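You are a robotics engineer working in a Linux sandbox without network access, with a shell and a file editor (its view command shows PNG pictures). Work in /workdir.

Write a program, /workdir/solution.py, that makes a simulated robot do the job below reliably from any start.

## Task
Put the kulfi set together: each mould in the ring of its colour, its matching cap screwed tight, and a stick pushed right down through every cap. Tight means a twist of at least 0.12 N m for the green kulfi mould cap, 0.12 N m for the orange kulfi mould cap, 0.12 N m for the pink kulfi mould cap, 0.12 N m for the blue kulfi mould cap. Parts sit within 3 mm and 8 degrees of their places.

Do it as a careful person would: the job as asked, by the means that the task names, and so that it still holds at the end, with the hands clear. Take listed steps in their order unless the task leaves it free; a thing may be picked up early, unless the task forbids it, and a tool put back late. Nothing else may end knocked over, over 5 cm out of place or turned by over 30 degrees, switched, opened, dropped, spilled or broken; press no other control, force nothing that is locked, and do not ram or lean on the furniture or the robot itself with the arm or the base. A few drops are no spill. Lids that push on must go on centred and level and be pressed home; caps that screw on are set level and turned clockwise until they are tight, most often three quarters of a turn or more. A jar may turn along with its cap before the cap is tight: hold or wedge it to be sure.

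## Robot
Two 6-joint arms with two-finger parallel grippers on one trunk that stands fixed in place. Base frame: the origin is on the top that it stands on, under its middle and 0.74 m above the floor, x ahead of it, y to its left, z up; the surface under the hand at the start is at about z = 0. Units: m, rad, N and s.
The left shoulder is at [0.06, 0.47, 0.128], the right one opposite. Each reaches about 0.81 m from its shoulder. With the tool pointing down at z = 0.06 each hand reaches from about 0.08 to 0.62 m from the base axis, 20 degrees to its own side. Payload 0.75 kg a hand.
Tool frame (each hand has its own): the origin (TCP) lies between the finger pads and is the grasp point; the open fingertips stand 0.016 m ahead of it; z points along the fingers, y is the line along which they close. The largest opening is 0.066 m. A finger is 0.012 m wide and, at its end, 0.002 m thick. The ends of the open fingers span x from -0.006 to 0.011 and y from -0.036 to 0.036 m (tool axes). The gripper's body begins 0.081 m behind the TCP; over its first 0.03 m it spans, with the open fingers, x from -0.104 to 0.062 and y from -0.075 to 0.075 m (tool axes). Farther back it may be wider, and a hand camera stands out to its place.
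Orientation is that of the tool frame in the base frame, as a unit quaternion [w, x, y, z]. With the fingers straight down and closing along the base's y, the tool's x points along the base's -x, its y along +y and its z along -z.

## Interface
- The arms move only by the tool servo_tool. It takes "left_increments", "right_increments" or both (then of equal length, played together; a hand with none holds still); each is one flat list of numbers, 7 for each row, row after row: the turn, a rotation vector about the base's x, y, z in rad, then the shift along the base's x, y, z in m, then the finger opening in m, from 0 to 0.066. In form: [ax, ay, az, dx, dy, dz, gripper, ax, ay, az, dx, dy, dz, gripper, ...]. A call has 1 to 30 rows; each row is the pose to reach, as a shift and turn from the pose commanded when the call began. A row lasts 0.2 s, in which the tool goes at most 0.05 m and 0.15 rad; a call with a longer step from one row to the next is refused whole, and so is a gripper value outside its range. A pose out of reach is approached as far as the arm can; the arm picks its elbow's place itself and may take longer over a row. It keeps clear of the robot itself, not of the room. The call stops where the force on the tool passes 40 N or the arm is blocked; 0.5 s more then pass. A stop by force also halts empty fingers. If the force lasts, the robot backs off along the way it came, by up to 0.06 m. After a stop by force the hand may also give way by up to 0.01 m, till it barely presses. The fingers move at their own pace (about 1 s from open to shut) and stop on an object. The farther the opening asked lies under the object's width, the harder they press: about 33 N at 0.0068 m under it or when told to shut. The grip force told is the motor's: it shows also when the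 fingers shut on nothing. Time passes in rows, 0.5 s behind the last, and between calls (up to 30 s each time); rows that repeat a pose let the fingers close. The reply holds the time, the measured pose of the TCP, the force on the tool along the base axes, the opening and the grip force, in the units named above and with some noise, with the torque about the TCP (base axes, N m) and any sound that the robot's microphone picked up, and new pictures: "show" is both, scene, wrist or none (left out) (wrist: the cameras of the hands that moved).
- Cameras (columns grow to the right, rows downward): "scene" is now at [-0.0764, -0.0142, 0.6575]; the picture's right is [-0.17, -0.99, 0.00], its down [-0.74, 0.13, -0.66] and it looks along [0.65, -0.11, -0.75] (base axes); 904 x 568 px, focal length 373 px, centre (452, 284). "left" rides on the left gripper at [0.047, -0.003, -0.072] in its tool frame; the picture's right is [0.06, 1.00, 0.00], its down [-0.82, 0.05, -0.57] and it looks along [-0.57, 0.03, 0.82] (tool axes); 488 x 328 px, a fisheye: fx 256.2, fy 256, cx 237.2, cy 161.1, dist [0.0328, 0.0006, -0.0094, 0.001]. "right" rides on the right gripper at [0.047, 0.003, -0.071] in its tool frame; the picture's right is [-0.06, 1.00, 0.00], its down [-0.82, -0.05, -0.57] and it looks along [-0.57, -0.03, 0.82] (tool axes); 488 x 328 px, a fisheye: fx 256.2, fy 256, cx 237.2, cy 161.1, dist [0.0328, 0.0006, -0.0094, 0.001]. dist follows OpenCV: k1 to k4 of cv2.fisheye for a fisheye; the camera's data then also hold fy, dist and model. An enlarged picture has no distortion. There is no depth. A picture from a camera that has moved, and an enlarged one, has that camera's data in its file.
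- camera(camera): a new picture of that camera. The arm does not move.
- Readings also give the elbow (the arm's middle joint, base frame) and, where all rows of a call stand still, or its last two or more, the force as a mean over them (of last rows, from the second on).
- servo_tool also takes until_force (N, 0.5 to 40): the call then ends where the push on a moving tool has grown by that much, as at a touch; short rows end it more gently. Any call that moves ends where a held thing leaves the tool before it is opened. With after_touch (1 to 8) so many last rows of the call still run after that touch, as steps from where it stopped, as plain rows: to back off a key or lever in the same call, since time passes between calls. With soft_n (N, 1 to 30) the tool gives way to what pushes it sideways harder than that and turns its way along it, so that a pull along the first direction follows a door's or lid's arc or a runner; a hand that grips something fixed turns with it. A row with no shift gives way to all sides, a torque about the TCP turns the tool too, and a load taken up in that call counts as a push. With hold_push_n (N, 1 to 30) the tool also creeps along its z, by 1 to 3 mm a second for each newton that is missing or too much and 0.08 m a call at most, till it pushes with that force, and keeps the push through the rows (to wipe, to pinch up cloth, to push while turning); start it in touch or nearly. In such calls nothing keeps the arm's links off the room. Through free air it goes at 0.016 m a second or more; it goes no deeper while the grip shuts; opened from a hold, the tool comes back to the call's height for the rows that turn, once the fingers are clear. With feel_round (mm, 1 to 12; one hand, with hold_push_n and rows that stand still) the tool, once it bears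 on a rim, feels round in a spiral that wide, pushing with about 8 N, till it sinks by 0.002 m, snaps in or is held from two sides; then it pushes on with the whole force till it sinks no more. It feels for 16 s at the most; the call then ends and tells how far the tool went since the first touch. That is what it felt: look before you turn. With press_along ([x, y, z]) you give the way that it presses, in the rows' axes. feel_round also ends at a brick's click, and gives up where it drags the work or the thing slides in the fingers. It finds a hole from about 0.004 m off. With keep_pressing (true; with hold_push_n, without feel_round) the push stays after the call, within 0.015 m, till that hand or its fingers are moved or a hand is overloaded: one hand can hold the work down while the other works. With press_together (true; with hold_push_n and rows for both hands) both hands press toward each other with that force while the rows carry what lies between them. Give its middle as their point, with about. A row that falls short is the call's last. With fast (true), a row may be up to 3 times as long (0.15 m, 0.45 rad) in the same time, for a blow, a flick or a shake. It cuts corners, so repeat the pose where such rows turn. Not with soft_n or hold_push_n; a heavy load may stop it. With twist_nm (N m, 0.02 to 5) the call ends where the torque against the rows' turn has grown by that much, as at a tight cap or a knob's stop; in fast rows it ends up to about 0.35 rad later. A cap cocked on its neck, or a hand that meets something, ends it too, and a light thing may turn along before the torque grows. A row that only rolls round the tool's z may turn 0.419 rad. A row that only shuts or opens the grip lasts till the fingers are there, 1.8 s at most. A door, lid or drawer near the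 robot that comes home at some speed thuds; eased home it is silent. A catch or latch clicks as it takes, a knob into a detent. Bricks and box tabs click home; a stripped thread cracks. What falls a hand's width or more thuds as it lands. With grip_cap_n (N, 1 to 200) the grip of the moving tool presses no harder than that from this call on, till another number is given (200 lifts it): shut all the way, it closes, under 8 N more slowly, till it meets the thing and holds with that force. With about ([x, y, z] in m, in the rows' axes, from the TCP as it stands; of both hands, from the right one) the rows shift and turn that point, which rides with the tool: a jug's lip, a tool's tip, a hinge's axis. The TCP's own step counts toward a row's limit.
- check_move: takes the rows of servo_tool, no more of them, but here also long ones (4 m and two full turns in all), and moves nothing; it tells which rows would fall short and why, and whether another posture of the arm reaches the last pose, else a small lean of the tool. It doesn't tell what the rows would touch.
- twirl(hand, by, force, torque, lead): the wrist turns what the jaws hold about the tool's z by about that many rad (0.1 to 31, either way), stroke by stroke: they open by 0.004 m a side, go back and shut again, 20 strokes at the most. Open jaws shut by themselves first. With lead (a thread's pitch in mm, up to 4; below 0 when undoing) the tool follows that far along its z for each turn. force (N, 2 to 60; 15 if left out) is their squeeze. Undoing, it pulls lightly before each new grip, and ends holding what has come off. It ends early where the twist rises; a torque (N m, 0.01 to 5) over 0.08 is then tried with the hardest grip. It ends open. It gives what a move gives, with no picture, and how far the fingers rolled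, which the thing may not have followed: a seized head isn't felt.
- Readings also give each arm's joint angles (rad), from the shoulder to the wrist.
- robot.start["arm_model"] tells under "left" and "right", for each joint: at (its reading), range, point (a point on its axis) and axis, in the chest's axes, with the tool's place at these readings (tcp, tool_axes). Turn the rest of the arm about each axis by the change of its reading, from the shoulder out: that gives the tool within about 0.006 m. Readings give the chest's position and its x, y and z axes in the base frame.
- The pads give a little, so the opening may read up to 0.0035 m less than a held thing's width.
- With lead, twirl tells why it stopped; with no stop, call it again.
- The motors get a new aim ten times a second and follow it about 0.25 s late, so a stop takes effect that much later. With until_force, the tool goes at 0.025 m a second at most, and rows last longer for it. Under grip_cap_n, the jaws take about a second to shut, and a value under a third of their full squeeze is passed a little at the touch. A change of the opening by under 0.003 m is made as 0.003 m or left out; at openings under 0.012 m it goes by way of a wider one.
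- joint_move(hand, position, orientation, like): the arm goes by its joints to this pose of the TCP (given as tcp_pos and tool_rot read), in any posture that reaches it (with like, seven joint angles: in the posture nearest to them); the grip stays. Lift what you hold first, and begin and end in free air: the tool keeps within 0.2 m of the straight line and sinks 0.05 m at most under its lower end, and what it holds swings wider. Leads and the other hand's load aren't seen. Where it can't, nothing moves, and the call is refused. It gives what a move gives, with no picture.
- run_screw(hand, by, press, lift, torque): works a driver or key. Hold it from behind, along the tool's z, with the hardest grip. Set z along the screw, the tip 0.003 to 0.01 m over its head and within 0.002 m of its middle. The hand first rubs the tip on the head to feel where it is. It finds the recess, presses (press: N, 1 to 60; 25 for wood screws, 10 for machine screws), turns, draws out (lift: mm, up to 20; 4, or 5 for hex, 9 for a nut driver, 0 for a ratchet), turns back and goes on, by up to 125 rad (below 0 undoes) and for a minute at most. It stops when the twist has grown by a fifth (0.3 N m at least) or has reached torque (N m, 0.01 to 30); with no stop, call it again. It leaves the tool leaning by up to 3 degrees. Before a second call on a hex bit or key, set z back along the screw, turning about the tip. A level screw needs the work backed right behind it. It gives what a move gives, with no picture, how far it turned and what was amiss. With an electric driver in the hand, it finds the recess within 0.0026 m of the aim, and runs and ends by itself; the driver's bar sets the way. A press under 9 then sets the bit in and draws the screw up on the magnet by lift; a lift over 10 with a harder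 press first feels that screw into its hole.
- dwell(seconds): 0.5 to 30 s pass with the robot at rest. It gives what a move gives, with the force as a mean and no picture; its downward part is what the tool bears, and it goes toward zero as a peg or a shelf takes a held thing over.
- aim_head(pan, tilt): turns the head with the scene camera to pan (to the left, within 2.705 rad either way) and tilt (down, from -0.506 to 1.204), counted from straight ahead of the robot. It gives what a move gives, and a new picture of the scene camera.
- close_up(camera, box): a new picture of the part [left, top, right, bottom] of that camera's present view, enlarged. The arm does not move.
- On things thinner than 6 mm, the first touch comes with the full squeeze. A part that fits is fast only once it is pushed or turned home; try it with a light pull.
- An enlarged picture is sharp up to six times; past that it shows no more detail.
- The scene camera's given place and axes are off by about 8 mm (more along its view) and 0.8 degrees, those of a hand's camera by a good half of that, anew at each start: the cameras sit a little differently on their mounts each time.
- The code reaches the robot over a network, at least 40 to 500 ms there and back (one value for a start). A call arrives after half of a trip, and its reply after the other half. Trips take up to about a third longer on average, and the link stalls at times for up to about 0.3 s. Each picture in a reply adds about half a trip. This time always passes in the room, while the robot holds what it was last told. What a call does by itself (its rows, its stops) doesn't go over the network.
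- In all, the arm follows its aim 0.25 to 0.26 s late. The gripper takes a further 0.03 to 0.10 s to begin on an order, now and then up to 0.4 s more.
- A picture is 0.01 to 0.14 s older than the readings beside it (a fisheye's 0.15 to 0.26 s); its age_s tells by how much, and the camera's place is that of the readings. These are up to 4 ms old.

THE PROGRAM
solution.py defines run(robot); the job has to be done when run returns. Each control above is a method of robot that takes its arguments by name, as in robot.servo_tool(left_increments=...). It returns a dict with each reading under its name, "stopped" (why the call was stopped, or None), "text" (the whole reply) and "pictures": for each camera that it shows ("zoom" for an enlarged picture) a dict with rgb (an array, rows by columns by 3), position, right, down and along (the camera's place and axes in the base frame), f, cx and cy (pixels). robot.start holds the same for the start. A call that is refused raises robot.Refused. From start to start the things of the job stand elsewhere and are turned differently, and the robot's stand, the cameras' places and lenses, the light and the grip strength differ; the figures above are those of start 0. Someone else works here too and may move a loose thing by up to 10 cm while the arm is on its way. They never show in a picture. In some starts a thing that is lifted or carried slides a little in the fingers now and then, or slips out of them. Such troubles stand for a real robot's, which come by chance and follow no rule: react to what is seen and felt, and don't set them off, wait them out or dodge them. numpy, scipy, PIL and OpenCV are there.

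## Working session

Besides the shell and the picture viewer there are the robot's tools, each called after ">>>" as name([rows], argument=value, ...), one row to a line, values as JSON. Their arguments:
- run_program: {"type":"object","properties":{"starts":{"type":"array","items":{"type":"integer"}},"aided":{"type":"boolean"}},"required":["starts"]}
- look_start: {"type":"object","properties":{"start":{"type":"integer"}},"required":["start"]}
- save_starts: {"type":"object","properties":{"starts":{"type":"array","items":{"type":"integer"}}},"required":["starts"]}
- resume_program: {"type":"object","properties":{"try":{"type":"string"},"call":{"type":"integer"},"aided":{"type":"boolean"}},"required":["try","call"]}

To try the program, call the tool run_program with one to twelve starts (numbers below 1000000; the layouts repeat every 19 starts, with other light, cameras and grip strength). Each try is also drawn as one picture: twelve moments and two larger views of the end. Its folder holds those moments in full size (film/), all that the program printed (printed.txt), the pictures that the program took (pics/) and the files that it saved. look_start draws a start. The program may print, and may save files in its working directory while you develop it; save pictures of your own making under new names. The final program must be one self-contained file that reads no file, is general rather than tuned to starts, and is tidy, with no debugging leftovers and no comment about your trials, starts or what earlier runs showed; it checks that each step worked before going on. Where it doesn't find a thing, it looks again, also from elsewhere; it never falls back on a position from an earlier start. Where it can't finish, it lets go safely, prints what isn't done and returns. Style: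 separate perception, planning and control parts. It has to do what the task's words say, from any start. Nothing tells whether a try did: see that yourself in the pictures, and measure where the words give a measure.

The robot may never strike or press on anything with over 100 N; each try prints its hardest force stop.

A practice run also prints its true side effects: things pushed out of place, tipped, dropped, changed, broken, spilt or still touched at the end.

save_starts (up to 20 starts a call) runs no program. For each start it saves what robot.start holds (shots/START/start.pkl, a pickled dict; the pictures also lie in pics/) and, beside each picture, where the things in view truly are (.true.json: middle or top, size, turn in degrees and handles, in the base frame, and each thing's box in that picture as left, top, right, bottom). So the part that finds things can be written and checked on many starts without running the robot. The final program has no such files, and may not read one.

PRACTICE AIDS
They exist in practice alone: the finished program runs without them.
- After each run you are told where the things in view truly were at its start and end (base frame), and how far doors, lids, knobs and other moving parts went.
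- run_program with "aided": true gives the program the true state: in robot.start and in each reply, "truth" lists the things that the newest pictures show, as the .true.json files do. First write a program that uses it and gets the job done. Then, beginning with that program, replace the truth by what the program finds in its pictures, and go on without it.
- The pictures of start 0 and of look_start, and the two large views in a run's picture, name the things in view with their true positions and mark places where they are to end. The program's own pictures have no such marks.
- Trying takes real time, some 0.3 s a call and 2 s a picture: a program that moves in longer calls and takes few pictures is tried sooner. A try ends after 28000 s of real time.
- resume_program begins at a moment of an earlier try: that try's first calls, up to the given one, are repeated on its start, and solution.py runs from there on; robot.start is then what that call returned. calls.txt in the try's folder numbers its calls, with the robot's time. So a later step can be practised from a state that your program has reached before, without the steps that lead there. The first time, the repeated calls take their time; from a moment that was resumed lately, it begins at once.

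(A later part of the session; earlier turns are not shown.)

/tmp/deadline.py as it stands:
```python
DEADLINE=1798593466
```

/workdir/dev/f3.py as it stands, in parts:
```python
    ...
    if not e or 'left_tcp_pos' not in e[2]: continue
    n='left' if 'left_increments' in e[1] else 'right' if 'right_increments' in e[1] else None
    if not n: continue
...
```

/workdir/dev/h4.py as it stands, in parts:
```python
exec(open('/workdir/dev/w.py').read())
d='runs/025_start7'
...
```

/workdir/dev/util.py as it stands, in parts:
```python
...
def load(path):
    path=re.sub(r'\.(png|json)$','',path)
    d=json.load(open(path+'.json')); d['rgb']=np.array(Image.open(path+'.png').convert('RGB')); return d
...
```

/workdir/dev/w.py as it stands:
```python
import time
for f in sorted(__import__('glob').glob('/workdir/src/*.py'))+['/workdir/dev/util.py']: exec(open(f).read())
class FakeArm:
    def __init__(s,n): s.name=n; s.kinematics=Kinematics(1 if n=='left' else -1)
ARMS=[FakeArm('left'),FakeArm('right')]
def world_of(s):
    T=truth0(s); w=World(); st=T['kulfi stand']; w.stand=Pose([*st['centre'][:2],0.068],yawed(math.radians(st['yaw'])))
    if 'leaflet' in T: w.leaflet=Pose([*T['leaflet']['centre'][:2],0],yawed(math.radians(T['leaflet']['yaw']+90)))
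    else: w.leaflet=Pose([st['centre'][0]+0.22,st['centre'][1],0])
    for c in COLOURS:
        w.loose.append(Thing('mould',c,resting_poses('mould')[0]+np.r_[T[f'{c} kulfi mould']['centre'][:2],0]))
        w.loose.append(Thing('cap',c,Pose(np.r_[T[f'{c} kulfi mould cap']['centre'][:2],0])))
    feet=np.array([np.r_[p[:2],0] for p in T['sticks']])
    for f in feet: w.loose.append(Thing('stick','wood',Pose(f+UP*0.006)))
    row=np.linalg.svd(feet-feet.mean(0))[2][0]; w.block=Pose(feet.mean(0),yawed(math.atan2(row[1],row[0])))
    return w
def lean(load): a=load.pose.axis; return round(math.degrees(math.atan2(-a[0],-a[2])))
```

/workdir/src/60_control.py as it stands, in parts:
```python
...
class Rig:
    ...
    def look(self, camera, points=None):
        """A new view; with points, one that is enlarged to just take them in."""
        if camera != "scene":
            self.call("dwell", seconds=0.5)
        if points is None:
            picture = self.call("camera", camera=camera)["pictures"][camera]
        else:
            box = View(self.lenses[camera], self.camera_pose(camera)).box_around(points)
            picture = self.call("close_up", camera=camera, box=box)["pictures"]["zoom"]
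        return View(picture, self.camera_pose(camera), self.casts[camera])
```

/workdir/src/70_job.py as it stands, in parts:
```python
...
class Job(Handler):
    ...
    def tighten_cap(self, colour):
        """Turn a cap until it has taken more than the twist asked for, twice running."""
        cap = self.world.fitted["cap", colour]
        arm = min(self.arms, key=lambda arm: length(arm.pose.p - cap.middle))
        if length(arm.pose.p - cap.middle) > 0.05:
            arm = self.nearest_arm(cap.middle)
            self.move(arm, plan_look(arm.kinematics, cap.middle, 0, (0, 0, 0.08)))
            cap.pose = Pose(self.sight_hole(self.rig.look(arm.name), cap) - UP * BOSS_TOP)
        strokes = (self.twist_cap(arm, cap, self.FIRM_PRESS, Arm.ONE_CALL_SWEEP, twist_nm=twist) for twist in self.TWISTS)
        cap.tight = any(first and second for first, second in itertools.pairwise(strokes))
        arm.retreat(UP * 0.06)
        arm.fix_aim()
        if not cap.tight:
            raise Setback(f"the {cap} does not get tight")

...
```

```bash
cd /workdir; cat > /tmp/a.py <<'E'
exec(open('/workdir/dev/w.py').read())
for s in (85,86,89,90,92,83):
    L=pickle.load(open(f'/workdir/runs/028_start{s}/log.pkl','rb')); prev=None; yaw={}
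    for i,e in enumerate(L):
        for t in e[2].get('truth') or []:
            if 'mould' in t['name'] and t['centre'][2]>0.055 and t['tilt']<5 and 'scene' not in e[3] and L[i][0]=='close_up': pass
        if 'twist_nm' in e[1]:
            h='left' if 'left_increments' in e[1] else 'right'; a=next(x[2] for x in L[i-1::-1] if h+'_force' in x[2]); b=e[2]
            m=re.search(r'row (\d+)',b['stopped'] or '')
            if prev is None or i-prev>20:
                tr=lambda rng:next({t['name']:t['yaw'] for t in L[k][2]['truth']} for k in rng if L[k][2].get('truth') and sum('mould' in t['name'] for t in L[k][2]['truth'])>=2)
                t0,t1=tr(range(i,0,-1)),tr(range(i,len(L)))
                print(s,{k[0]+k[-1]:(t1[k]-t0[k]+180)%360-180 for k in t0 if k in t1 and 'mould' in k and abs(t1[k]-t0[k])>1})
            prev=i
            print(f"   #{i+1} {h[0]} F0 {a[h+'_force']} T0 {a[h+'_wrist_torque']} -> row {m and m[1]} F {b[h+'_force']} T {b[h+'_wrist_torque']} walk {np.round(np.subtract(b[h+'_tcp_pos'],a[h+'_tcp_pos'])*1e3,1)}")
E
python /tmp/a.py
```

```text
85 {}
   #314 l F0 [2.1, -4.7, 27.3] T0 [-0.01, -0.35, 0.0] -> row None F [6.7, -3.0, 24.3] T [-0.29, -0.06, 0.21] walk [15.7  8.1 -1.6]
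   #323 l F0 [-0.2, -1.4, 28.6] T0 [-0.08, -0.32, 0.01] -> row 3 F [4.5, -6.4, 4.4] T [0.07, 0.02, -0.06] walk [2.5 1.1 0.7]
   #332 l F0 [-3.1, 3.9, 29.4] T0 [-0.08, -0.43, 0.1] -> row 3 F [0.5, -1.7, 2.9] T [0.0, -0.04, -0.1] walk [0.3 0.6 0.8]
85 {}
   #386 r F0 [1.5, 1.0, 30.5] T0 [0.32, -0.05, 0.01] -> row 21 F [2.1, 3.1, 4.9] T [-0.05, 0.08, -0.05] walk [ 0.3  0.7 -0.9]
   #395 r F0 [0.1, 1.1, 27.3] T0 [0.16, 0.0, -0.01] -> row 8 F [1.4, 0.8, 2.3] T [-0.12, 0.0, -0.07] walk [-3.7  4.2  0.1]
85 {}
   #452 r F0 [0.2, 0.7, 28.4] T0 [0.35, -0.18, 0.03] -> row None F [-2.2, 2.4, 22.4] T [0.08, -0.3, 0.22] walk [-4.9  5.1 -1.6]
   #461 r F0 [-1.3, -1.3, 29.7] T0 [0.25, 0.0, 0.02] -> row 3 F [-0.9, -1.0, -1.8] T [0.03, -0.07, -0.06] walk [-0.5 -0.5  0.5]
   #470 r F0 [-2.7, -2.7, 30.3] T0 [0.35, -0.09, -0.02] -> row 3 F [0.5, 0.2, 2.0] T [-0.02, 0.02, -0.08] walk [ 0.1 -0.2  0.4]
85 {}
   #546 r F0 [-1.6, -0.6, 29.5] T0 [0.23, -0.17, -0.04] -> row 24 F [1.5, 1.4, 2.1] T [0.01, 0.06, -0.1] walk [-3.1  3.  -1.3]
   #555 r F0 [-2.9, -0.7, 29.5] T0 [0.36, -0.17, 0.04] -> row 3 F [1.1, 0.7, 2.2] T [-0.05, 0.05, -0.09] walk [-1.9  1.7  0.3]
86 {}
   #314 l F0 [-1.5, 2.7, 28.6] T0 [-0.11, -0.25, 0.02] -> row None F [1.8, -1.3, 24.7] T [-0.46, -0.06, 0.22] walk [ 4.1 -0.6 -2. ]
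   #325 l F0 [-3.7, 5.5, 23.1] T0 [-0.31, -0.33, 0.03] -> row 14 F [-1.5, 2.5, -1.3] T [-0.02, -0.08, -0.07] walk [ 9.4  0.8 -0.1]
   #333 l F0 [1.8, -2.2, 29.9] T0 [-0.1, -0.22, 0.04] -> row 7 F [-0.9, 1.2, 0.2] T [-0.02, -0.02, -0.05] walk [0.1 0.  0.1]
86 {}
   #420 r F0 [-0.3, -0.8, 26.4] T0 [0.43, -0.14, 0.02] -> row None F [0.1, 2.5, 22.9] T [0.12, -0.08, 0.25] walk [-3.5  5.2 -2. ]
   #430 r F0 [-1.5, -2.3, 26.6] T0 [0.45, -0.06, -0.02] -> row 3 F [0.6, -0.7, 2.7] T [0.09, -0.04, -0.09] walk [-1.3  1.8  0.1]
   #439 r F0 [-0.2, -0.4, 30.0] T0 [0.34, -0.08, 0.02] -> row 3 F [1.4, 0.5, 3.7] T [0.05, 0.01, -0.09] walk [ 0.9 -0.6  0.1]
86 {}
   #512 r F0 [-1.0, -2.0, 29.2] T0 [0.4, -0.07, 0.04] -> row None F [-1.4, 1.5, 24.1] T [0.09, -0.31, 0.01] walk [-2.5  2.6 -2.4]
   #521 r F0 [-0.2, -1.1, 30.1] T0 [0.34, -0.15, -0.03] -> row 4 F [-0.7, -1.0, 4.9] T [0.09, -0.09, -0.08] walk [-0.3 -0.7  0. ]
   #532 r F0 [-0.1, -0.3, 28.3] T0 [0.38, -0.24, -0.02] -> row 3 F [-0.1, 0.0, 0.4] T [-0.06, -0.01, -0.07] walk [ 0.  -0.4  0.1]
86 {}
   #709 r F0 [-2.7, -4.3, 25.5] T0 [0.57, -0.14, 0.0] -> row None F [-1.5, 0.8, 22.6] T [0.38, -0.39, 0.19] walk [-5.6  6.  -2.1]
   #721 r F0 [0.1, 0.0, 29.6] T0 [0.49, 0.01, 0.0] -> row 9 F [1.0, 1.9, 1.9] T [-0.05, 0.04, -0.03] walk [-3.   5.9 -0.6]
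   #730 r F0 [-0.8, -2.3, 28.7] T0 [0.33, 0.03, -0.01] -> row 11 F [-0.8, -2.7, 0.0] T [0.08, -0.04, -0.04] walk [-5.1  6.6 -0.3]
89 {}
   #309 l F0 [-0.2, 1.7, 28.4] T0 [-0.09, -0.25, 0.05] -> row None F [2.4, 0.8, 24.5] T [-0.35, -0.08, 0.23] walk [ 9.8  3.5 -1.5]
   #319 l F0 [-1.8, 0.2, 29.6] T0 [-0.08, -0.26, 0.03] -> row 13 F [-1.2, 1.7, 0.8] T [-0.07, 0.05, -0.06] walk [9.2 0.6 0. ]
   #328 l F0 [-0.8, 0.0, 29.7] T0 [-0.18, -0.13, 0.04] -> row 3 F [-0.5, 0.5, 0.7] T [-0.12, -0.03, -0.08] walk [2.5 1.  0.3]
89 {}
   #398 r F0 [-4.3, -6.8, 25.7] T0 [0.39, -0.2, -0.02] -> row 16 F [-2.2, -1.6, 0.2] T [-0.03, -0.03, -0.06] walk [-0.1  0.3 -0.6]
   #411 r F0 [-0.5, -1.2, 28.3] T0 [0.22, -0.07, 0.02] -> row 3 F [2.0, 2.2, 2.4] T [-0.04, 0.04, -0.07] walk [0.5 0.  0.3]
89 {}
   #464 r F0 [-1.2, -2.2, 28.8] T0 [0.27, -0.19, 0.05] -> row None F [-1.3, 2.7, 24.1] T [0.18, -0.49, 0.27] walk [-5.9  6.5 -1.9]
   #476 r F0 [-2.2, -2.1, 28.8] T0 [0.28, -0.21, 0.0] -> row 4 F [-1.1, -1.5, 1.9] T [0.08, -0.01, -0.08] walk [-0.5  0.4  0.4]
   #490 r F0 [-0.7, 0.1, 29.4] T0 [0.12, -0.12, 0.05] -> row 3 F [0.7, -0.2, 1.3] T [0.09, -0.04, -0.07] walk [ 1.  -0.6  0.7]
89 {}
   #576 r F0 [0.1, 0.0, 30.3] T0 [0.03, -0.09, 0.02] -> row None F [1.5, 2.8, 27.1] T [0.0, -0.11, 0.15] walk [-2.3  4.1 -2. ]
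   #585 r F0 [-0.9, -0.6, 29.7] T0 [0.21, -0.06, 0.04] -> row 23 F [-1.0, -1.6, 1.5] T [0.1, -0.03, -0.12] walk [-4.5  2.6 -0.9]
   #595 r F0 [-1.1, -1.6, 28.0] T0 [0.2, -0.14, 0.02] -> row 3 F [-1.7, -1.1, 1.0] T [0.07, -0.05, -0.09] walk [ 0.5 -0.7  0.5]
90 {}
   #375 l F0 [0.2, 0.2, 30.8] T0 [-0.13, -0.08, -0.04] -> row 19 F [5.4, -8.8, 5.9] T [0.08, -0.05, -0.06] walk [ 0.   1.8 -1.1]
   #385 l F0 [1.7, -3.9, 28.8] T0 [-0.11, -0.16, 0.05] -> row 3 F [3.3, -5.7, 2.8] T [0.07, -0.02, -0.1] walk [-0.5 -0.3  0.1]
90 {}
   #444 r F0 [0.8, 1.0, 30.7] T0 [0.42, 0.01, 0.02] -> row None F [-2.8, 1.5, 22.3] T [0.14, -0.3, 0.28] walk [-10.3   9.8  -1.8]
   #454 r F0 [2.4, 2.6, 27.5] T0 [0.32, 0.06, 0.02] -> row 10 F [1.1, 0.7, 1.3] T [-0.09, 0.02, -0.11] walk [-6.6  9.6 -0.4]
   #462 r F0 [0.6, 1.4, 30.1] T0 [0.27, 0.02, 0.02] -> row 3 F [3.2, 5.4, 6.3] T [-0.09, 0.09, -0.1] walk [-0.1  2.2  0. ]
90 {}
   #517 r F0 [0.4, -1.2, 31.5] T0 [0.32, -0.01, 0.03] -> row None F [0.1, 4.3, 22.8] T [0.15, -0.31, 0.25] walk [-6.8  8.5 -1.8]
   #527 r F0 [-1.3, -0.1, 26.2] T0 [0.33, -0.09, 0.02] -> row 14 F [-0.3, 1.0, 1.0] T [0.04, 0.02, -0.1] walk [-0.2  0.   0.1]
   #538 r F0 [-1.8, -1.8, 24.9] T0 [0.47, -0.19, 0.0] -> row 4 F [-0.5, -0.6, 2.1] T [0.08, -0.03, -0.08] walk [-2.8  2.4  0. ]
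90 {}
   #620 r F0 [-2.0, -2.0, 26.3] T0 [0.28, -0.16, -0.02] -> row None F [-1.8, 1.2, 21.9] T [0.1, -0.2, 0.06] walk [-1.5  2.4 -2. ]
   #633 r F0 [-1.7, -1.0, 28.2] T0 [0.37, -0.14, -0.02] -> row 17 F [0.4, 0.0, 2.0] T [0.04, 0.09, -0.1] walk [ 0.7 -0.4 -0.3]
   #642 r F0 [1.3, -0.2, 30.3] T0 [0.14, -0.01, -0.01] -> row 4 F [0.8, 0.3, 2.2] T [0.02, 0.04, -0.13] walk [0.3 0.6 0.3]
92 {}
   #327 l F0 [0.3, -0.6, 28.4] T0 [-0.06, -0.19, 0.03] -> row 24 F [-1.4, 2.0, -0.2] T [-0.06, -0.03, -0.07] walk [-0.8  0.4 -1.4]
   #337 l F0 [-2.8, 0.8, 27.0] T0 [-0.19, -0.29, 0.0] -> row 12 F [-1.6, 2.1, -0.2] T [-0.04, -0.02, -0.06] walk [ 7.4  1.6 -0.1]
92 {}
   #390 r F0 [2.1, 2.5, 29.6] T0 [0.19, -0.01, 0.04] -> row 30 F [1.6, 2.5, 4.0] T [-0.07, 0.12, 0.01] walk [ 5.1 -0.9 -1.7]
   #397 r F0 [3.2, 1.9, 27.3] T0 [0.22, -0.07, 0.08] -> row 8 F [-4.2, -6.5, -1.0] T [0.03, -0.06, -0.09] walk [-7.8  8.2  0.6]
92 {}
   #502 r F0 [-1.5, -2.1, 25.7] T0 [0.42, -0.25, 0.03] -> row None F [1.3, 2.2, 21.4] T [0.0, -0.15, 0.11] walk [-0.2  3.  -2.1]
   #511 r F0 [-1.6, -1.2, 30.9] T0 [0.45, -0.2, 0.04] -> row 17 F [-1.2, 0.6, 1.2] T [-0.03, 0.03, -0.09] walk [ 1.   3.5 -0.5]
   #521 r F0 [-2.0, -2.6, 25.9] T0 [0.38, -0.24, 0.05] -> row 10 F [-0.2, 0.2, 0.3] T [-0.03, 0.06, -0.1] walk [-1.1  6.4 -0.1]
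83 {}
   #312 l F0 [-0.5, -0.5, 30.1] T0 [-0.26, -0.41, 0.0] -> row None F [5.2, -1.3, 28.1] T [-0.44, -0.13, 0.21] walk [11.3  5.7 -1.6]
   #320 l F0 [-0.5, 0.7, 30.5] T0 [-0.1, -0.35, 0.08] -> row 15 F [-1.5, 2.2, 0.3] T [-0.11, 0.02, -0.09] walk [ 7.5 -0.5 -0.2]
   #329 l F0 [-0.7, -1.6, 30.2] T0 [-0.02, -0.28, 0.02] -> row 18 F [0.5, 1.2, 0.1] T [0.01, 0.01, -0.05] walk [-3.7 -1.6  0.1]
83 {}
   #384 r F0 [-2.4, -3.9, 29.1] T0 [0.58, -0.06, 0.05] -> row 17 F [0.2, 0.3, 0.7] T [0.04, -0.08, -0.05] walk [-1.7 -3.4 -1.2]
   #393 r F0 [-0.1, 0.0, 33.1] T0 [0.61, -0.02, 0.09] -> row 4 F [1.9, 2.1, 2.2] T [0.08, 0.02, -0.06] walk [-3.6  2.1 -0.2]
83 {}
   #452 r F0 [0.8, 1.3, 28.4] T0 [0.36, -0.1, -0.03] -> row None F [-1.2, 0.0, 24.8] T [0.29, -0.28, 0.11] walk [-0.1  0.1 -2. ]
   #463 r F0 [-0.2, -1.9, 29.2] T0 [0.3, -0.05, -0.03] -> row 3 F [-1.4, -2.1, 1.2] T [0.11, -0.03, -0.06] walk [-0.6 -0.4 -0.1]
   #472 r F0 [-3.0, -2.9, 26.5] T0 [0.56, -0.16, 0.04] -> row 3 F [-3.1, -3.2, -0.5] T [0.06, -0.02, -0.04] walk [-0.5 -0.5 -0.1]
83 {}
   #551 r F0 [-0.5, -1.7, 27.4] T0 [0.34, -0.17, -0.05] -> row 21 F [0.0, -0.1, 1.3] T [0.05, -0.02, -0.06] walk [-3.9 -0.9 -1.4]
   #559 r F0 [0.7, 0.4, 30.2] T0 [0.45, -0.13, 0.0] -> row 3 F [-1.7, -1.1, 0.1] T [0.07, -0.1, -0.07] walk [ 0.2 -1.  -0.2]
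```

```bash
cd /workdir; ls; wc -l src/*; cat mk.sh batch.sh
```

```text
__pycache__
batch.sh
dev
mk.sh
mont.py
pics
runs
shots
solution.py
src
src_bak_ctx4
src_bak_ctx5
src_bak_ctx7
start0
v
  156 src/10_geometry.py
  220 src/20_view.py
  283 src/30_find.py
   41 src/35_calibrate.py
  255 src/40_kinematics.py
  279 src/50_plans.py
  218 src/60_control.py
  566 src/70_job.py
   14 src/90_run.py
 2032 total
#!/bin/bash
# usage: mk.sh [dev files...]  -> solution.py
cd /workdir; cat src/*.py "$@" > solution.py; python -m py_compile solution.py && wc -l solution.py
#!/bin/bash
# usage: batch.sh minutes [dev files] -> solution.py with logging and a wall-clock limit
cd /workdir; m=$1; shift; echo "DEADLINE=$(( $(date +%s) + m*60 ))" > /tmp/deadline.py; ./mk.sh dev/hook.py /tmp/deadline.py "$@"
```

```bash
cd /workdir; cat src/10_geometry* src/20_view* src/30_find*
```

```text
import copy
import itertools
import math
from collections import Counter, namedtuple

import cv2
import numpy as np
from scipy.ndimage import map_coordinates
from scipy.optimize import least_squares
from scipy.spatial.transform import Rotation

# ======================================================================================
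# Geometry and the measures of the set (metres, radians, newtons)
# ======================================================================================

X, Y, UP = np.eye(3)
LEVEL = X + Y
KINDS, COLOURS = ("mould", "cap", "stick"), ("green", "orange", "pink", "blue")
HUES = {"green": 112, "orange": 25, "pink": 333, "blue": 218, "wood": 36}


def turn(vector):
    return Rotation.from_rotvec(vector).as_matrix()


def turn_vector(matrix):
    return Rotation.from_matrix(matrix).as_rotvec()


def unit(v):
    return v / (np.linalg.norm(v, axis=-1, keepdims=True) + 1e-12)


def length(v):
    return float(np.linalg.norm(v))


def angle(a, b):
    return math.acos(np.clip(unit(a) @ unit(b), -1, 1))


def swing(a, b):
    """The shortest turn that takes direction a to direction b."""
    normal = np.cross(unit(a), unit(b))
    if length(normal) < 1e-6:
        normal = np.cross(a, Y if abs(unit(a)[1]) < 0.9 else X)
    return turn(unit(normal) * angle(a, b))


class Pose:
    """A place p and an orientation R."""

    def __init__(self, p=(0, 0, 0), R=np.eye(3)):
        self.p, self.R = np.array(p, float), np.array(R, float)

    def __matmul__(self, other):
        if isinstance(other, Pose):
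            return Pose(self.p + self.R @ other.p, self.R @ other.R)
        return np.asarray(other) @ self.R.T + self.p

    def __add__(self, shift):
        return Pose(self.p + shift, self.R)

    @property
    def axis(self):
        return self.R[:, 2]

    def inverse(self):
        return Pose(-self.R.T @ self.p, self.R.T)

    def nudged(self, step):
        """Shifted by step[:3] and turned about its own origin by step[3:]."""
        return Pose(self.p + step[:3], turn(step[3:]) @ self.R)

    def step_to(self, other):
        return np.r_[other.p - self.p, turn_vector(other.R @ self.R.T)]


def yawed(yaw, pitch=0.0, roll=0.0):
    """A turn about z, then about the new y, then about the new z."""
    (a, b), (c, d), (e, f) = ((math.cos(t), math.sin(t)) for t in (yaw, pitch, roll))
    return np.array([[a * c * e - b * f, -a * c * f - b * e, a * d],
                     [b * c * e + a * f, a * e - b * c * f, b * d],
                     [-d * e, d * f, c]])


def along(point, axis):
    """The pose at a point whose z lies along the axis and whose y is level."""
    return Pose(point, yawed(math.atan2(axis[1], axis[0]), angle(axis, UP)))


# A solid of revolution is a list of cone pieces (radius, height, radius, height) along its z.
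# Each part's origin is at its lower end, and its z points up, as it sits in the finished set.
MOULD = [(0.0098, 0, 0.0189, 0.058), (0.0235, 0.058, 0.0235, 0.0608), (0.0213, 0.0608, 0.0213, 0.0917),
         (0.0219, 0.0917, 0.0219, 0.102)]
CAP = [(0.0257, 0, 0.0257, 0.0135), (0.0257, 0.0135, 0.025, 0.0142), (0.0071, 0.0142, 0.0071, 0.0205)]
STICK_LENGTH = 0.145
STICK = [(0.003, 0, 0.003, STICK_LENGTH)]
SOLIDS = {"mould": MOULD, "cap": CAP, "stick": STICK}
BULK = {"mould": 0.059, "cap": 0.008, "stick": 0.0725}
HOME_HEIGHT = {"mould": 0.010, "cap": 0.101, "stick": 0.013}
STICK_DEPTH = 0.1085
CAP_THREAD, CAP_TOP, BOSS_TOP, BOSS_HOLE, MOUTH, MOUTH_HOLE = 0.006, 0.0142, 0.0205, 0.005, 0.102, 0.0203
RING, RING_HOLE = [(0.0325, 0, 0.0325, 0)], [(0.0247, 0, 0.0247, 0)]
STAND_TOP, STAND_GYRATION, RING_PITCH, RING_SLACK, STICK_TOP = 0.068, 0.11, 0.08, 0.012, 0.151
BLOCK_SIDES = (0.15, 0.052)
LEAFLET_WIDTH, LEAFLET_HEIGHT, LEAFLET_FOOT = 0.42, 0.265, 0.0965
TABLE = np.array([[-0.1, -0.66], [0.75, 0.62]])


def ring_offset(colour):
    return X * RING_PITCH * (COLOURS.index(colour) - 1.5)


def resting_poses(kind):
    """The ways in which a part can rest on the table, the usual one first."""
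    if kind == "cap":
        return [Pose(), Pose(UP * 0.0205, yawed(0, math.pi))]
    height, slope = {"mould": (0.0235, 0.1), "stick": (0.003, 0)}[kind]
    lying = [Pose(UP * height, yawed(yaw, math.pi / 2 - slope)) @ Pose(-UP * BULK[kind])
             for yaw in np.arange(12) * math.pi / 6]
    return lying if kind == "stick" else [Pose(UP * 0.102, yawed(0, math.pi))] + lying


def on_table(points):
    return np.all((points[..., :2] > TABLE[0]) & (points[..., :2] < TABLE[1]), axis=-1)


class Setback(Exception):
    """A step did not go as planned; the message says what was seen or felt."""


class Thing:
    """A mould, a cap or a stick."""

    def __init__(self, kind, colour, pose, solid=None):
        self.kind, self.colour, self.pose, self.solid = kind, colour, pose, solid or SOLIDS[kind]
        self.tight = False

    def __str__(self):
        return self.kind if self.kind == "stick" else f"{self.colour} {self.kind}"

    @property
    def middle(self):
        return self.pose @ (UP * BULK[self.kind])

    @property
    def lying(self):
        return abs(self.pose.axis[2]) < 0.6

    def at(self, pose):
        return Thing(self.kind, self.colour, pose, self.solid)

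    def serves(self, kind, colour):
        """Whether this is such a part for the ring of that colour; any stick will do."""
        return self.kind == kind and self.colour in (colour, "wood")

# ======================================================================================
# Perception: cameras, outlines and model fits
# ======================================================================================


def squared_up(axes):
    u, _, vt = np.linalg.svd(np.array(axes).T)
    return u @ vt


def stated_pose(picture):
    return Pose(picture["position"], squared_up([picture["right"], picture["down"], picture["along"]]))


class View:
    """A white-balanced picture together with the model of the camera that took it."""

    def __init__(self, picture, pose, cast=1.0):
        self.pose = pose
        self.rgb = cv2.GaussianBlur((picture["rgb"] / 255.0 / cast).astype(np.float32), (0, 0), 0.7)
        self.hsv = cv2.cvtColor(self.rgb, cv2.COLOR_RGB2HSV)
        self.size = np.array(self.rgb.shape[1::-1])
        self.focal = np.array([picture["f"], picture.get("fy", picture["f"])])
        self.centre = np.array([picture["cx"], picture["cy"]]) - 0.5
        self.fisheye = np.array(picture["dist"]) if picture.get("model") == "fisheye" else None
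        self._edges = {}

    def _bend(self, t):
        return t * (1 + sum(k * t ** (2 * i + 2) for i, k in enumerate(self.fisheye)))

    def project(self, points):
        c = self.pose.inverse() @ points
        if self.fisheye is None:
            flat = c[..., :2] / np.maximum(c[..., 2:], 1e-3)
        else:
            off_axis = np.arctan2(np.linalg.norm(c[..., :2], axis=-1, keepdims=True), c[..., 2:])
            flat = unit(c[..., :2]) * self._bend(np.minimum(off_axis, 1.5))
        return flat * self.focal + self.centre

    def rays(self, pixels):
        flat = (np.asarray(pixels, float) - self.centre) / self.focal
        if self.fisheye is None:
            rays = np.concatenate([flat, np.ones_like(flat[..., :1])], -1)
        else:
            t = radius = np.linalg.norm(flat, axis=-1, keepdims=True)
            for _ in range(6):
                t = t - (self._bend(t) - radius)
            rays = np.concatenate([unit(flat) * np.sin(t), np.cos(t)], -1)
        return unit(rays) @ self.pose.R.T

    def on_level(self, pixels, z):
        """Where the rays through these pixels meet the level z (far away if they don't)."""
        rays = self.rays(pixels)
        return self.pose.p + rays * (z - self.pose.p[2]) / np.minimum(rays[..., 2:], -1e-3)

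    def shows(self, points, margin=0):
        pixels = self.project(points)
        return np.all((pixels >= margin) & (pixels <= self.size - 1 - margin), axis=-1)

    def box_around(self, points):
        """The part of the picture to enlarge so as to see these points."""
        pixels = np.clip(self.project(points), 0, self.size)
        shape = self.size if self.fisheye is None else np.full(2, self.size[1])
        size = shape * np.clip(((np.ptp(pixels, axis=0) + 12) / shape).max(), 0.2, 1)
        corner = np.clip((pixels.min(0) + pixels.max(0) - size) / 2, 0, self.size - size)
        return [int(v) for v in (*corner, *(corner + size))]

    def mask(self, colour):
        hue, saturation, value = np.moveaxis(self.hsv, -1, 0)
        off = np.abs((hue - HUES[colour] + 180) % 360 - 180)
        spread, least, most = {"green": (35, 0.25, 1), "orange": (16, 0.56, 1), "pink": (20, 0.27, 1),
                               "blue": (20, 0.33, 1), "wood": (9, 0.24, 0.6)}[colour]
        chosen = (off < spread) & (saturation > least) & (saturation <= most) & (saturation * value > 0.07)
        return cv2.morphologyEx(chosen.astype(np.uint8), cv2.MORPH_OPEN, np.ones((2, 2), np.uint8))

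    def edges(self, colour):
        """Rays through the borders of a colour's patches, and the outward normals there."""
        if colour not in self._edges:
            self._edges[colour] = self._find_edges(colour)
        return self._edges[colour]

    def _find_edges(self, colour):
        pixels, normals = [np.zeros((0, 2))], [np.zeros((0, 2))]
        for contour in cv2.findContours(self.mask(colour), cv2.RETR_LIST, cv2.CHAIN_APPROX_NONE)[0]:
            line = contour[:, 0].astype(float)
            if len(line) >= 16:
                tangent = unit(np.roll(line, -3, 0) - np.roll(line, 3, 0))
                pixels.append(line)
                normals.append(tangent[:, ::-1] * [-1, 1])
        pixels, normals = np.concatenate(pixels), np.concatenate(normals)
        inside = np.all((pixels > 3) & (pixels < self.size - 4), axis=1)
        pixels, normals = pixels[inside][:30000], normals[inside][:30000]
        if len(pixels):
            pixels = self._sharpen(colour, pixels, normals)
        rays = self.rays(pixels)
        return rays, unit(self.rays(pixels + normals) - rays)

    def _sharpen(self, colour, pixels, normals):
        """Move edge pixels to where the colour's strength falls fastest."""
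        pure = cv2.cvtColor(np.float32([[[HUES[colour], 1, 1]]]), cv2.COLOR_HSV2RGB)[0, 0]
        strength = self.rgb @ (pure - pure.mean())
        steps = np.arange(-3, 4.5, 0.5)
        probes = (pixels[:, None] + normals[:, None] * steps[:, None]).astype(np.float32)
        profile = cv2.remap(strength, probes[..., 0], probes[..., 1], cv2.INTER_LINEAR)
        fall = np.maximum(-np.diff(profile, axis=1), 0)
        weight = np.maximum(fall - 0.5 * fall.max(1, keepdims=True), 0) + 1e-9
        return pixels + normals * (weight @ (steps[1:] - 0.25) / weight.sum(1))[:, None]

    def silhouette(self, solid, pose):
        picture = np.zeros(self.size[::-1], np.uint8)
        for piece in solid:
            pixels = np.clip(self.project(pose @ rim_points([piece])), -2000, 3000)
            cv2.fillConvexPoly(picture, cv2.convexHull(np.int32(pixels * 8)), 1, shift=3)
        return picture


def rim_points(solid, count=24):
    a = np.linspace(0, 2 * math.pi, count, endpoint=False)
    circle = np.stack([np.cos(a), np.sin(a), 0 * a], -1)
    return np.concatenate([circle * r + UP * h for r, h in np.reshape(solid, (-1, 2))])


def outline_gap(eye, rays, solid, pose):
    """How far rays pass outside a solid's outline, with the outline's normal and point there."""
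    axis, index = pose.axis, np.arange(len(rays))
    cos = rays @ axis
    upward = unit(axis - cos[:, None] * rays + 1e-9)
    sideways = np.cross(rays, upward)
    sideways *= np.where(sideways @ (eye - pose.p) < 0, -1, 1)[:, None]
    u, v, sin, cos = (a[:, None] for a in (sideways @ (eye - pose.p), upward @ (eye - pose.p), upward @ axis, cos))
    gaps, normals, points = [], [], []
    for r0, h0, r1, h1 in solid:
        bearing = np.zeros(len(rays))
        for span in math.pi / 2 / 6.0 ** np.arange(4):
            tried = bearing[:, None] + span * np.linspace(-1, 1, 13)
            nu, nv = np.cos(tried), np.sin(tried)
            width = np.hypot(nu, cos * nv)
            gap = u * nu + v * nv - np.maximum(h0 * sin * nv + r0 * width, h1 * sin * nv + r1 * width)
            bearing = tried[index, gap.argmax(1)]
        normal = sideways * np.cos(bearing)[:, None] + upward * np.sin(bearing)[:, None]
        radial, tangent = unit(normal - np.outer(normal @ axis, axis)), np.cross(rays, normal)
        first, edge = pose.p + h0 * axis + r0 * radial, (h1 - h0) * axis + (r1 - r0) * radial
        share = ((eye - first) * tangent).sum(1) / ((edge * tangent).sum(1) + 1e-12)
        gaps.append(gap.max(1))
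        normals.append(normal)
        points.append(first + np.clip(share, 0, 1)[:, None] * edge)
    nearest = np.argmin(gaps, 0)
    return tuple(np.array(a)[nearest, index] for a in (gaps, normals, points))


class Part:
    """A solid of one colour within a rigid model; a hole has the colour outside it."""

    def __init__(self, colour, solid, place=Pose(), hole=False):
        self.colour, self.solid, self.place, self.sign = colour, solid, place, -1 if hole else 1

    def misfit(self, view, rays, outward, pose):
        gap, normal, point = outline_gap(view.pose.p, rays, self.solid, pose @ self.place)
        facing = self.sign * (normal * outward).sum(1) > 0.6
        return np.where(facing, gap, 1.0), normal, point


class Fit:
    """Fits a rigid model of coloured parts to the colour edges in one or more views.

    `loose` gives the spread of the guess in shift and turn along `axes`; `gate` how far from
    the guessed outline an edge may lie. `support` is the matched length of outline.
    """

    def __init__(self, views, parts, guess, loose, gate, axes=np.eye(3)):
        self.pose, self.support, self.information = guess, 0.0, np.zeros((6, 6))
        sets = [s for view in views for part in parts for s in self._nearby(view, part, gate)]
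        if not sets:
            return
        fine = max(0.0003, min(pixel for *_, pixel, _ in sets))
        both = np.kron(np.eye(2), axes)
        prior = both / np.square(loose) @ both.T
        for scale in np.r_[np.geomspace(max(gate, fine), fine, 9), fine, fine, fine]:
            information, pull, self.support = np.zeros((6, 6)), np.zeros(6), 0.0
            for view, part, rays, outward, pixel, stride in sets:
                gap, normal, point = part.misfit(view, rays, outward, self.pose)
                width = 2 * max(scale, pixel)
                weight = np.maximum(1 - (gap / width) ** 2, 0) ** 2
                self.support += (np.abs(gap) < width / 2).sum() * pixel * stride
                slope = np.c_[normal, np.cross(point - self.pose.p, normal)]
                weighted = slope.T * weight * min(1.0, pixel * stride / 0.002) / (width / 4) ** 2
                information += weighted @ slope
                pull += weighted @ gap
            step = np.linalg.solve(information + prior, pull + prior @ self.pose.step_to(guess))
< truncated lines 347-378 >
...=========================================================
# Perception: finding the things
# ======================================================================================


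def sample(view, image, points, order=0):
    """The picture's values at these points of the room (nan outside it)."""
    return map_coordinates(image, np.moveaxis(view.project(points), -1, 0)[::-1], float, order, cval=np.nan)


def level_grid(xs, ys):
    return np.stack(np.meshgrid(xs, ys, [0.0]), -1).reshape(-1, 1, 3)


def patches(view, mask, level, least, most):
    """The connected patches over the table whose area (m^2, at that level) is in range."""
    count, labels, stats, middles = cv2.connectedComponentsWithStats(mask)
    for i in range(1, count):
        point = view.on_level(middles[i], level)
        area = stats[i, cv2.CC_STAT_AREA] * (length(point - view.pose.p) / view.focal[0]) ** 2
        if least < area < most and on_table(point):
            yield middles[i], labels == i


def find_stand(view):
    """The middle of the stand's top, with x along its rings, or None."""
    masks = {c: view.mask(c) for c in COLOURS}
    spots = [(c, view.on_level(middle, STAND_TOP)) for c in COLOURS
             for middle, _ in patches(view, masks[c], STAND_TOP, 4e-4, 8e-3)]
    paint, margin = rim_points([(0.0286, 0, 0.0286, 0)], 12), rim_points([(0.039, 0, 0.039, 0)], 12)
    ranked = []
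    for (c0, p0), (c1, p1) in itertools.combinations(spots, 2):
        pitch = ring_offset(c1)[0] - ring_offset(c0)[0]
        if c0 != c1 and abs(length(p1 - p0) - pitch) < 0.02:
            R = yawed(math.atan2(p1[1] - p0[1], p1[0] - p0[0]))
            guess = Pose((p0 + p1 - R @ (ring_offset(c0) + ring_offset(c1))) / 2, R)
            score = sum(np.nansum(sample(view, masks[c], guess @ (paint + ring_offset(c))))
                        - np.nansum(sample(view, masks[c], guess @ (margin + ring_offset(c)))) for c in COLOURS)
            ranked.append((score, guess))
    ranked.sort(key=lambda entry: -entry[0])
    fits = [Fit([view], stand_parts(), guess, spread(0.02, 0.004, 0.01, 0.1), 0.015) for _, guess in ranked[:3]]
    best = max(fits, key=lambda fit: fit.support, default=None)
    if not best or best.support < 0.3:
        return None
    middle, heading = view.on_level(view.project(best.pose.p), STAND_TOP), best.pose.R[:, 0]
    return Pose(middle, yawed(math.atan2(heading[1], heading[0])))


def hidden(view, colour):
    """Where the robot or a thing of another colour is in the way."""
    dark = view.hsv[..., 2] < 0.45 * np.median(view.hsv[::8, ::8, 2])
    return (dark | (view.hsv[..., 1] > 0.3)) & (view.mask(colour) == 0)


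def likeness(view, thing, patch):
    """How well a thing's silhouette matches a patch; what other things hide counts for little."""
    silhouette = view.silhouette(thing.solid, thing.pose) > 0
    missing = silhouette & ~patch
    excused = 0.6 * np.count_nonzero(missing & hidden(view, thing.colour))
    return np.count_nonzero(patch & silhouette) / (np.count_nonzero(patch | silhouette) - excused)


def refit(views, thing, loose, gate, pivot=None, axes=np.eye(3)):
    """The thing as it is seen near where it is expected, and the length of outline matched."""
    pivot = Pose(UP * (BULK[thing.kind] if pivot is None else pivot))
    fit = Fit(views, [Part(thing.colour, thing.solid, pivot.inverse())], thing.pose @ pivot, loose, gate, axes)
    return thing.at(fit.pose @ pivot.inverse()), fit.support


def confirm(views, thing, loose, gate, pivot=None, axes=np.eye(3)):
    """The pose in which a thing is seen near where it is expected, or None if it isn't there."""
    seen, support = refit(views, thing, loose, gate, pivot, axes)
    view = views[0]
    silhouette = view.silhouette(seen.solid, seen.pose) > 0
    shown = np.count_nonzero(silhouette & (view.mask(thing.colour) > 0))
    visible = np.count_nonzero(silhouette & ~hidden(view, thing.colour))
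    return seen.pose if support > 0.025 and shown > 0.7 * visible else None


def confirm_ring(view, stand, colour):
    """How far from its expected place a ring of the stand is seen, or None if it isn't there."""
    guess = stand @ Pose(ring_offset(colour))
    fit = Fit([view], stand_parts(ring_offset(colour)), guess, spread(0.01, 0.002, 1e-4, 0.01), 0.008)
    paint = fit.pose @ rim_points([(0.0286, 0, 0.0286, 0)], 24)
    shown, covered = (np.nansum(sample(view, image, paint)) for image in (view.mask(colour), hidden(view, colour) * 1))
    return fit.pose.p - guess.p if fit.support > 0.045 and shown > 0.8 * (view.shows(paint).sum() - covered) else None


def find_opening(view, guess, radius, within=0.009):
    """The middle of a level, round opening near a guess (a lit rim round a hollow), or None."""
    steps = np.arange(-within, within, 0.0002)
    middles, circle = guess + level_grid(steps, steps), rim_points([(1, 0, 1, 0)])[:24]
    brightness, scores = view.rgb.mean(2), []
    for size in radius + np.array([-0.0004, 0, 0.0004]):
        rim, hollow = (sample(view, brightness, middles + circle * (size + way * 0.0007), 1) for way in (1, -1))
        scores.append(np.nansum(np.tanh(2 * (rim - hollow) / (rim + hollow + 0.02)), axis=1) / len(circle))
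    scores = np.max(scores, 0)
    return middles[scores.argmax(), 0] if scores.max() > 0.22 else None


def find_stick_ends(view, stick):
    """The pose of a held stick from where its two ends are seen, or None.

    The hand's camera looks almost along the stick, so its sides alone say little about its tip.
    """
    eye, radius, span = view.pose.p, STICK[0][0], STICK_LENGTH
    first = unit(stick.pose.p - eye)
    second = unit(stick.pose.axis - (stick.pose.axis @ first) * first)
    reach = angle(first, stick.pose @ (UP * span) - eye)
    angles = np.arange(-0.12, reach + 0.25, 0.0005)
    rays = np.outer(np.cos(angles), first) + np.outer(np.sin(angles), second)
    colours = np.stack([sample(view, view.rgb[..., k], eye + rays, 1) for k in range(3)], -1) + 0.004
    tints = colours / colours.sum(1, keepdims=True)
    off = np.linalg.norm(tints - np.nanmedian(tints[(angles > 0.15 * reach) & (angles < 0.6 * reach)], 0), axis=1)
    evidence = np.cumsum(np.nan_to_num(np.maximum(0.095 - off, -0.05), nan=-0.05))
    last = np.argmax(evidence - np.minimum.accumulate(evidence))
    ends = []
    for index, inward, guess in ((evidence[:last + 1].argmin(), 1, 0), (last, -1, span)):
        sight = stick.pose @ (UP * guess) - eye
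        bearing = angles[index] + inward * radius * abs(unit(sight) @ stick.pose.axis) / length(sight)
        ends.append(first * math.cos(bearing) + second * math.sin(bearing))
    across = np.cross(np.cross(first, second), stick.pose.axis)
    top = ends[1] * ((stick.pose.p - eye) @ across) / (ends[1] @ across)
    aside = length(np.cross(top, ends[0]))
    tip = ends[0] * (top @ ends[0] + math.sqrt(max(span ** 2 - aside ** 2, 0)))
    pose = Pose(eye + tip, swing(stick.pose.axis, top - tip) @ stick.pose.R)
    return pose if length(pose.p - stick.pose.p) < 0.025 else None


def resting_spread(thing):
    """How a thing that rests on the table may differ from a guess."""
    if thing.lying:
        return spread(0.015, 0.001, 0.04, 0.3)
    return spread(0.006 if thing.kind == "stick" else 0.015, 0.001, 0.004)


def unexplained(view, colour, known):
    """The mask of a colour, less the silhouettes of the known things."""
    mask = view.mask(colour)
    for thing in known:
        if thing.colour == colour:
            mask = mask & (1 - cv2.dilate(view.silhouette(thing.solid, thing.pose), np.ones((5, 5), np.uint8)))
    return mask


def find_loose(view, colour, known):
    """The mould and the cap of a colour, if they rest on the table."""
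    found = {}
    for middle, patch in patches(view, unexplained(view, colour, known), 0.02, 6e-4, 8e-3):
        readings = []
        for kind in ("mould", "cap"):
            rests = [Thing(kind, colour, pose) for pose in resting_poses(kind)]
            usual, *others = [r.at(r.pose + (view.on_level(middle, r.middle[2]) - r.middle)) for r in rests]
            for guess in [usual] + sorted(others, key=lambda other: -likeness(view, other, patch))[:2]:
                thing = refit([view], guess, resting_spread(guess), 0.012)[0]
                readings.append((likeness(view, thing, patch) - 0.04 * (guess is not usual), thing))
        score, thing = max(readings, key=lambda entry: entry[0])
        if score > max(0.62, found.get(thing.kind, (0,))[0]):
            found[thing.kind] = score, thing
    return [thing for _, thing in found.values()]


def long_axis(points):
    """The pose of the smallest rectangle round points on the table, x along it, and its sides."""
    corners = cv2.boxPoints(cv2.minAreaRect(np.float32(points[:, :2])))
    short, long = sorted(np.diff(corners[:3], axis=0), key=length)
    return Pose([*corners.mean(0), 0], yawed(math.atan2(long[1], long[0]))), length(long), length(short)


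def find_block(view):
    """The middle of the footprint of the brown block that holds the sticks, or None."""
    hue, saturation, _ = np.moveaxis(view.hsv, -1, 0)
    brown = ((np.abs(hue - 22) < 9) & (saturation > 0.33) & (saturation < 0.66)).astype(np.uint8)
    brown = cv2.morphologyEx(brown, cv2.MORPH_OPEN, np.ones((3, 3), np.uint8))
    brown = cv2.morphologyEx(brown, cv2.MORPH_CLOSE, np.ones((7, 7), np.uint8))
    for middle, patch in patches(view, brown, 0.02, 0.003, 0.02):
        filled = cv2.fillConvexPoly(0 * brown, cv2.convexHull(cv2.findNonZero(patch.astype(np.uint8))), 1)
        steps = np.arange(-0.11, 0.11, 0.002)
        feet = view.on_level(middle, 0.02) * LEVEL + level_grid(steps, steps)
        feet = feet[np.all(sample(view, filled, feet + np.outer([0.002, 0.034], UP)) == 1, axis=1), 0]
        if len(feet) > 500 and not (patch[[0, -1]].any() or patch[:, [0, -1]].any()):
            place, *sides = long_axis(feet)
            if np.allclose(sides, BLOCK_SIDES, rtol=0.2):
                return place
    return None


def find_standing_sticks(view, block):
    """The sticks that stand in the block."""
    wood = cv2.dilate(view.mask("wood"), np.ones((3, 3), np.uint8))
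    feet = block @ level_grid(np.arange(-0.08, 0.08, 0.002), np.arange(-0.024, 0.025, 0.002))

    def share(heights):
        return np.nan_to_num(sample(view, wood, feet + np.outer(heights, UP))).mean(1)

    score = share(np.linspace(0.04, 0.147, 24)) + 0.5 * share(np.linspace(0.135, 0.149, 6))
    score -= 0.7 * share(np.linspace(0.155, 0.17, 6)) + 0.2 * share(np.linspace(0.015, 0.03, 6))
    sticks = []
    while score.max() > 0.95 and len(sticks) < len(COLOURS):
        foot = feet[score.argmax(), 0]
        guess = Pose(foot + UP * (STICK_TOP - STICK_LENGTH))
        fit = Fit([view], [Part("wood", STICK)], guess, spread(0.005, 0.0005, 0.02), 0.004)
        sticks.append(Thing("stick", "wood", fit.pose))
        sight = unit((foot - view.pose.p) * LEVEL)
        score[np.abs(np.cross(sight, feet[:, 0] - foot)[:, 2]) < 0.012] = 0
    return sticks


def find_lying_sticks(view, known):
    """The sticks that lie on the table."""
    sticks = []
    for _, patch in patches(view, unexplained(view, "wood", known), 0.003, 2.5e-4, 2e-3):
        place, long, short = long_axis(view.on_level(np.argwhere(patch)[:, ::-1], 0.003))
        if 0.6 * STICK_LENGTH < long < 1.15 * STICK_LENGTH and short < 0.014:
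            sticks.append(Thing("stick", "wood", place @ resting_poses("stick")[0]))
    return sticks


def find_stick_top(view, hole):
    """How far above the hole of a cap the wood of a stick reaches."""
    heights, side = np.arange(0.008, STICK_LENGTH, 0.001), unit(np.cross(UP, hole - view.pose.p))
    fan = hole + heights[:, None, None] * (UP + np.outer(np.linspace(-0.09, 0.09, 7), side))
    wood = np.nan_to_num(sample(view, view.mask("wood"), fan)).max(1)
    return heights[np.cumsum(wood - 0.5).argmax()]


def find_stack(view, colour, mould, cap):
    """For each kind of part that a ring holds, its shift from its home as it is seen; None if unclear.

    `mould` and `cap` are the home poses at that ring.
    """
    mouth, hole, home = mould @ (UP * MOUTH), cap @ (UP * BOSS_TOP), np.zeros(3)
    if np.nanmean(sample(view, view.mask(colour), mouth + rim_points([(0.012, 0, 0.016, 0)]))) < 0.6:
        return {}
    stick = find_stick_top(view, hole)
    if stick > 0.025:
        return {"mould": home, "cap": home, "stick": UP * max(stick - 0.003 - (STICK_LENGTH - STICK_DEPTH), 0)}
    seen = find_opening(view, mouth, MOUTH_HOLE)
    if seen is not None:
        return {"mould": seen - mouth}
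    seen = find_opening(view, hole, BOSS_HOLE)
    return None if seen is None else {"mould": home, "cap": seen - hole}


def find_leaflet(view, stand):
    """The middle of the leaflet's footprint, with x pointing away from its reader."""
    light = cv2.blur(view.rgb.min(2), (3, 3))
    corners = stand @ (np.array(list(itertools.product((-0.18, 0.18), (-0.06, 0.06), (-STAND_TOP, 0)))))
    cv2.fillConvexPoly(light, cv2.convexHull(np.int32(view.project(corners))), float("nan"))
    slope = np.array([LEAFLET_FOOT, 0, LEAFLET_HEIGHT])
    foot = np.outer(np.linspace(-0.48, 0.48, 20) * LEAFLET_WIDTH, Y) - X * LEAFLET_FOOT
    side = np.outer(np.linspace(0.03, 0.8, 10), slope) - X * LEAFLET_FOOT
    inner, outer = ([foot + slope * 0.03 * s] + [side + Y * k * (LEAFLET_WIDTH / 2 - 0.008 * s) for k in (-1, 1)]
                    for s in (1, -1))
    grid = level_grid(np.arange(0.3, 0.8, 0.008), np.arange(-0.4, 0.4, 0.008))
    best = (-np.inf, None)
    for yaw in np.radians(np.arange(-30, 31, 3)):
        inside, outside = (sample(view, light, grid + np.concatenate(p) @ yawed(yaw).T) for p in (inner, outer))
        score = np.nansum(np.clip((inside - outside) / (inside + outside + 1e-6), -0.2, 0.2), axis=1)
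        if score.max() > best[0]:
            best = score.max(), Pose(grid[score.argmax(), 0], yawed(yaw))
    return best[1] if best[0] > 2.5 else None


def find_fingertips(views):
    """Pixels of the outer corners of the two open fingertips, from views of one hand's camera.

    The fingers are what stays dark while the background changes.
    """
    value = cv2.resize(np.max([v.hsv[..., 2] for v in views], 0), None, fx=4, fy=4, interpolation=cv2.INTER_CUBIC)
    height, width = value.shape
    corners = []
    for side, left in ((-1, 0), (1, width // 2)):
        half = value[:, left:left + width // 2]
        dark, light = np.percentile(half[height // 6:2 * height // 3], [12, 50])
        _, labels, stats, _ = cv2.connectedComponentsWithStats((half < dark + 0.4 * (light - dark)).astype(np.uint8))
        rows, columns = np.nonzero(labels == 1 + stats[1:, cv2.CC_STAT_AREA].argmax())
        forward = -side * 0.5 * columns - 0.87 * rows
        tip = forward > forward.max() - 2
        corners.append((np.array([columns[tip].mean() + left, rows[tip].mean()]) + 0.5) / 4 - 0.5)
    return np.array(corners)
```

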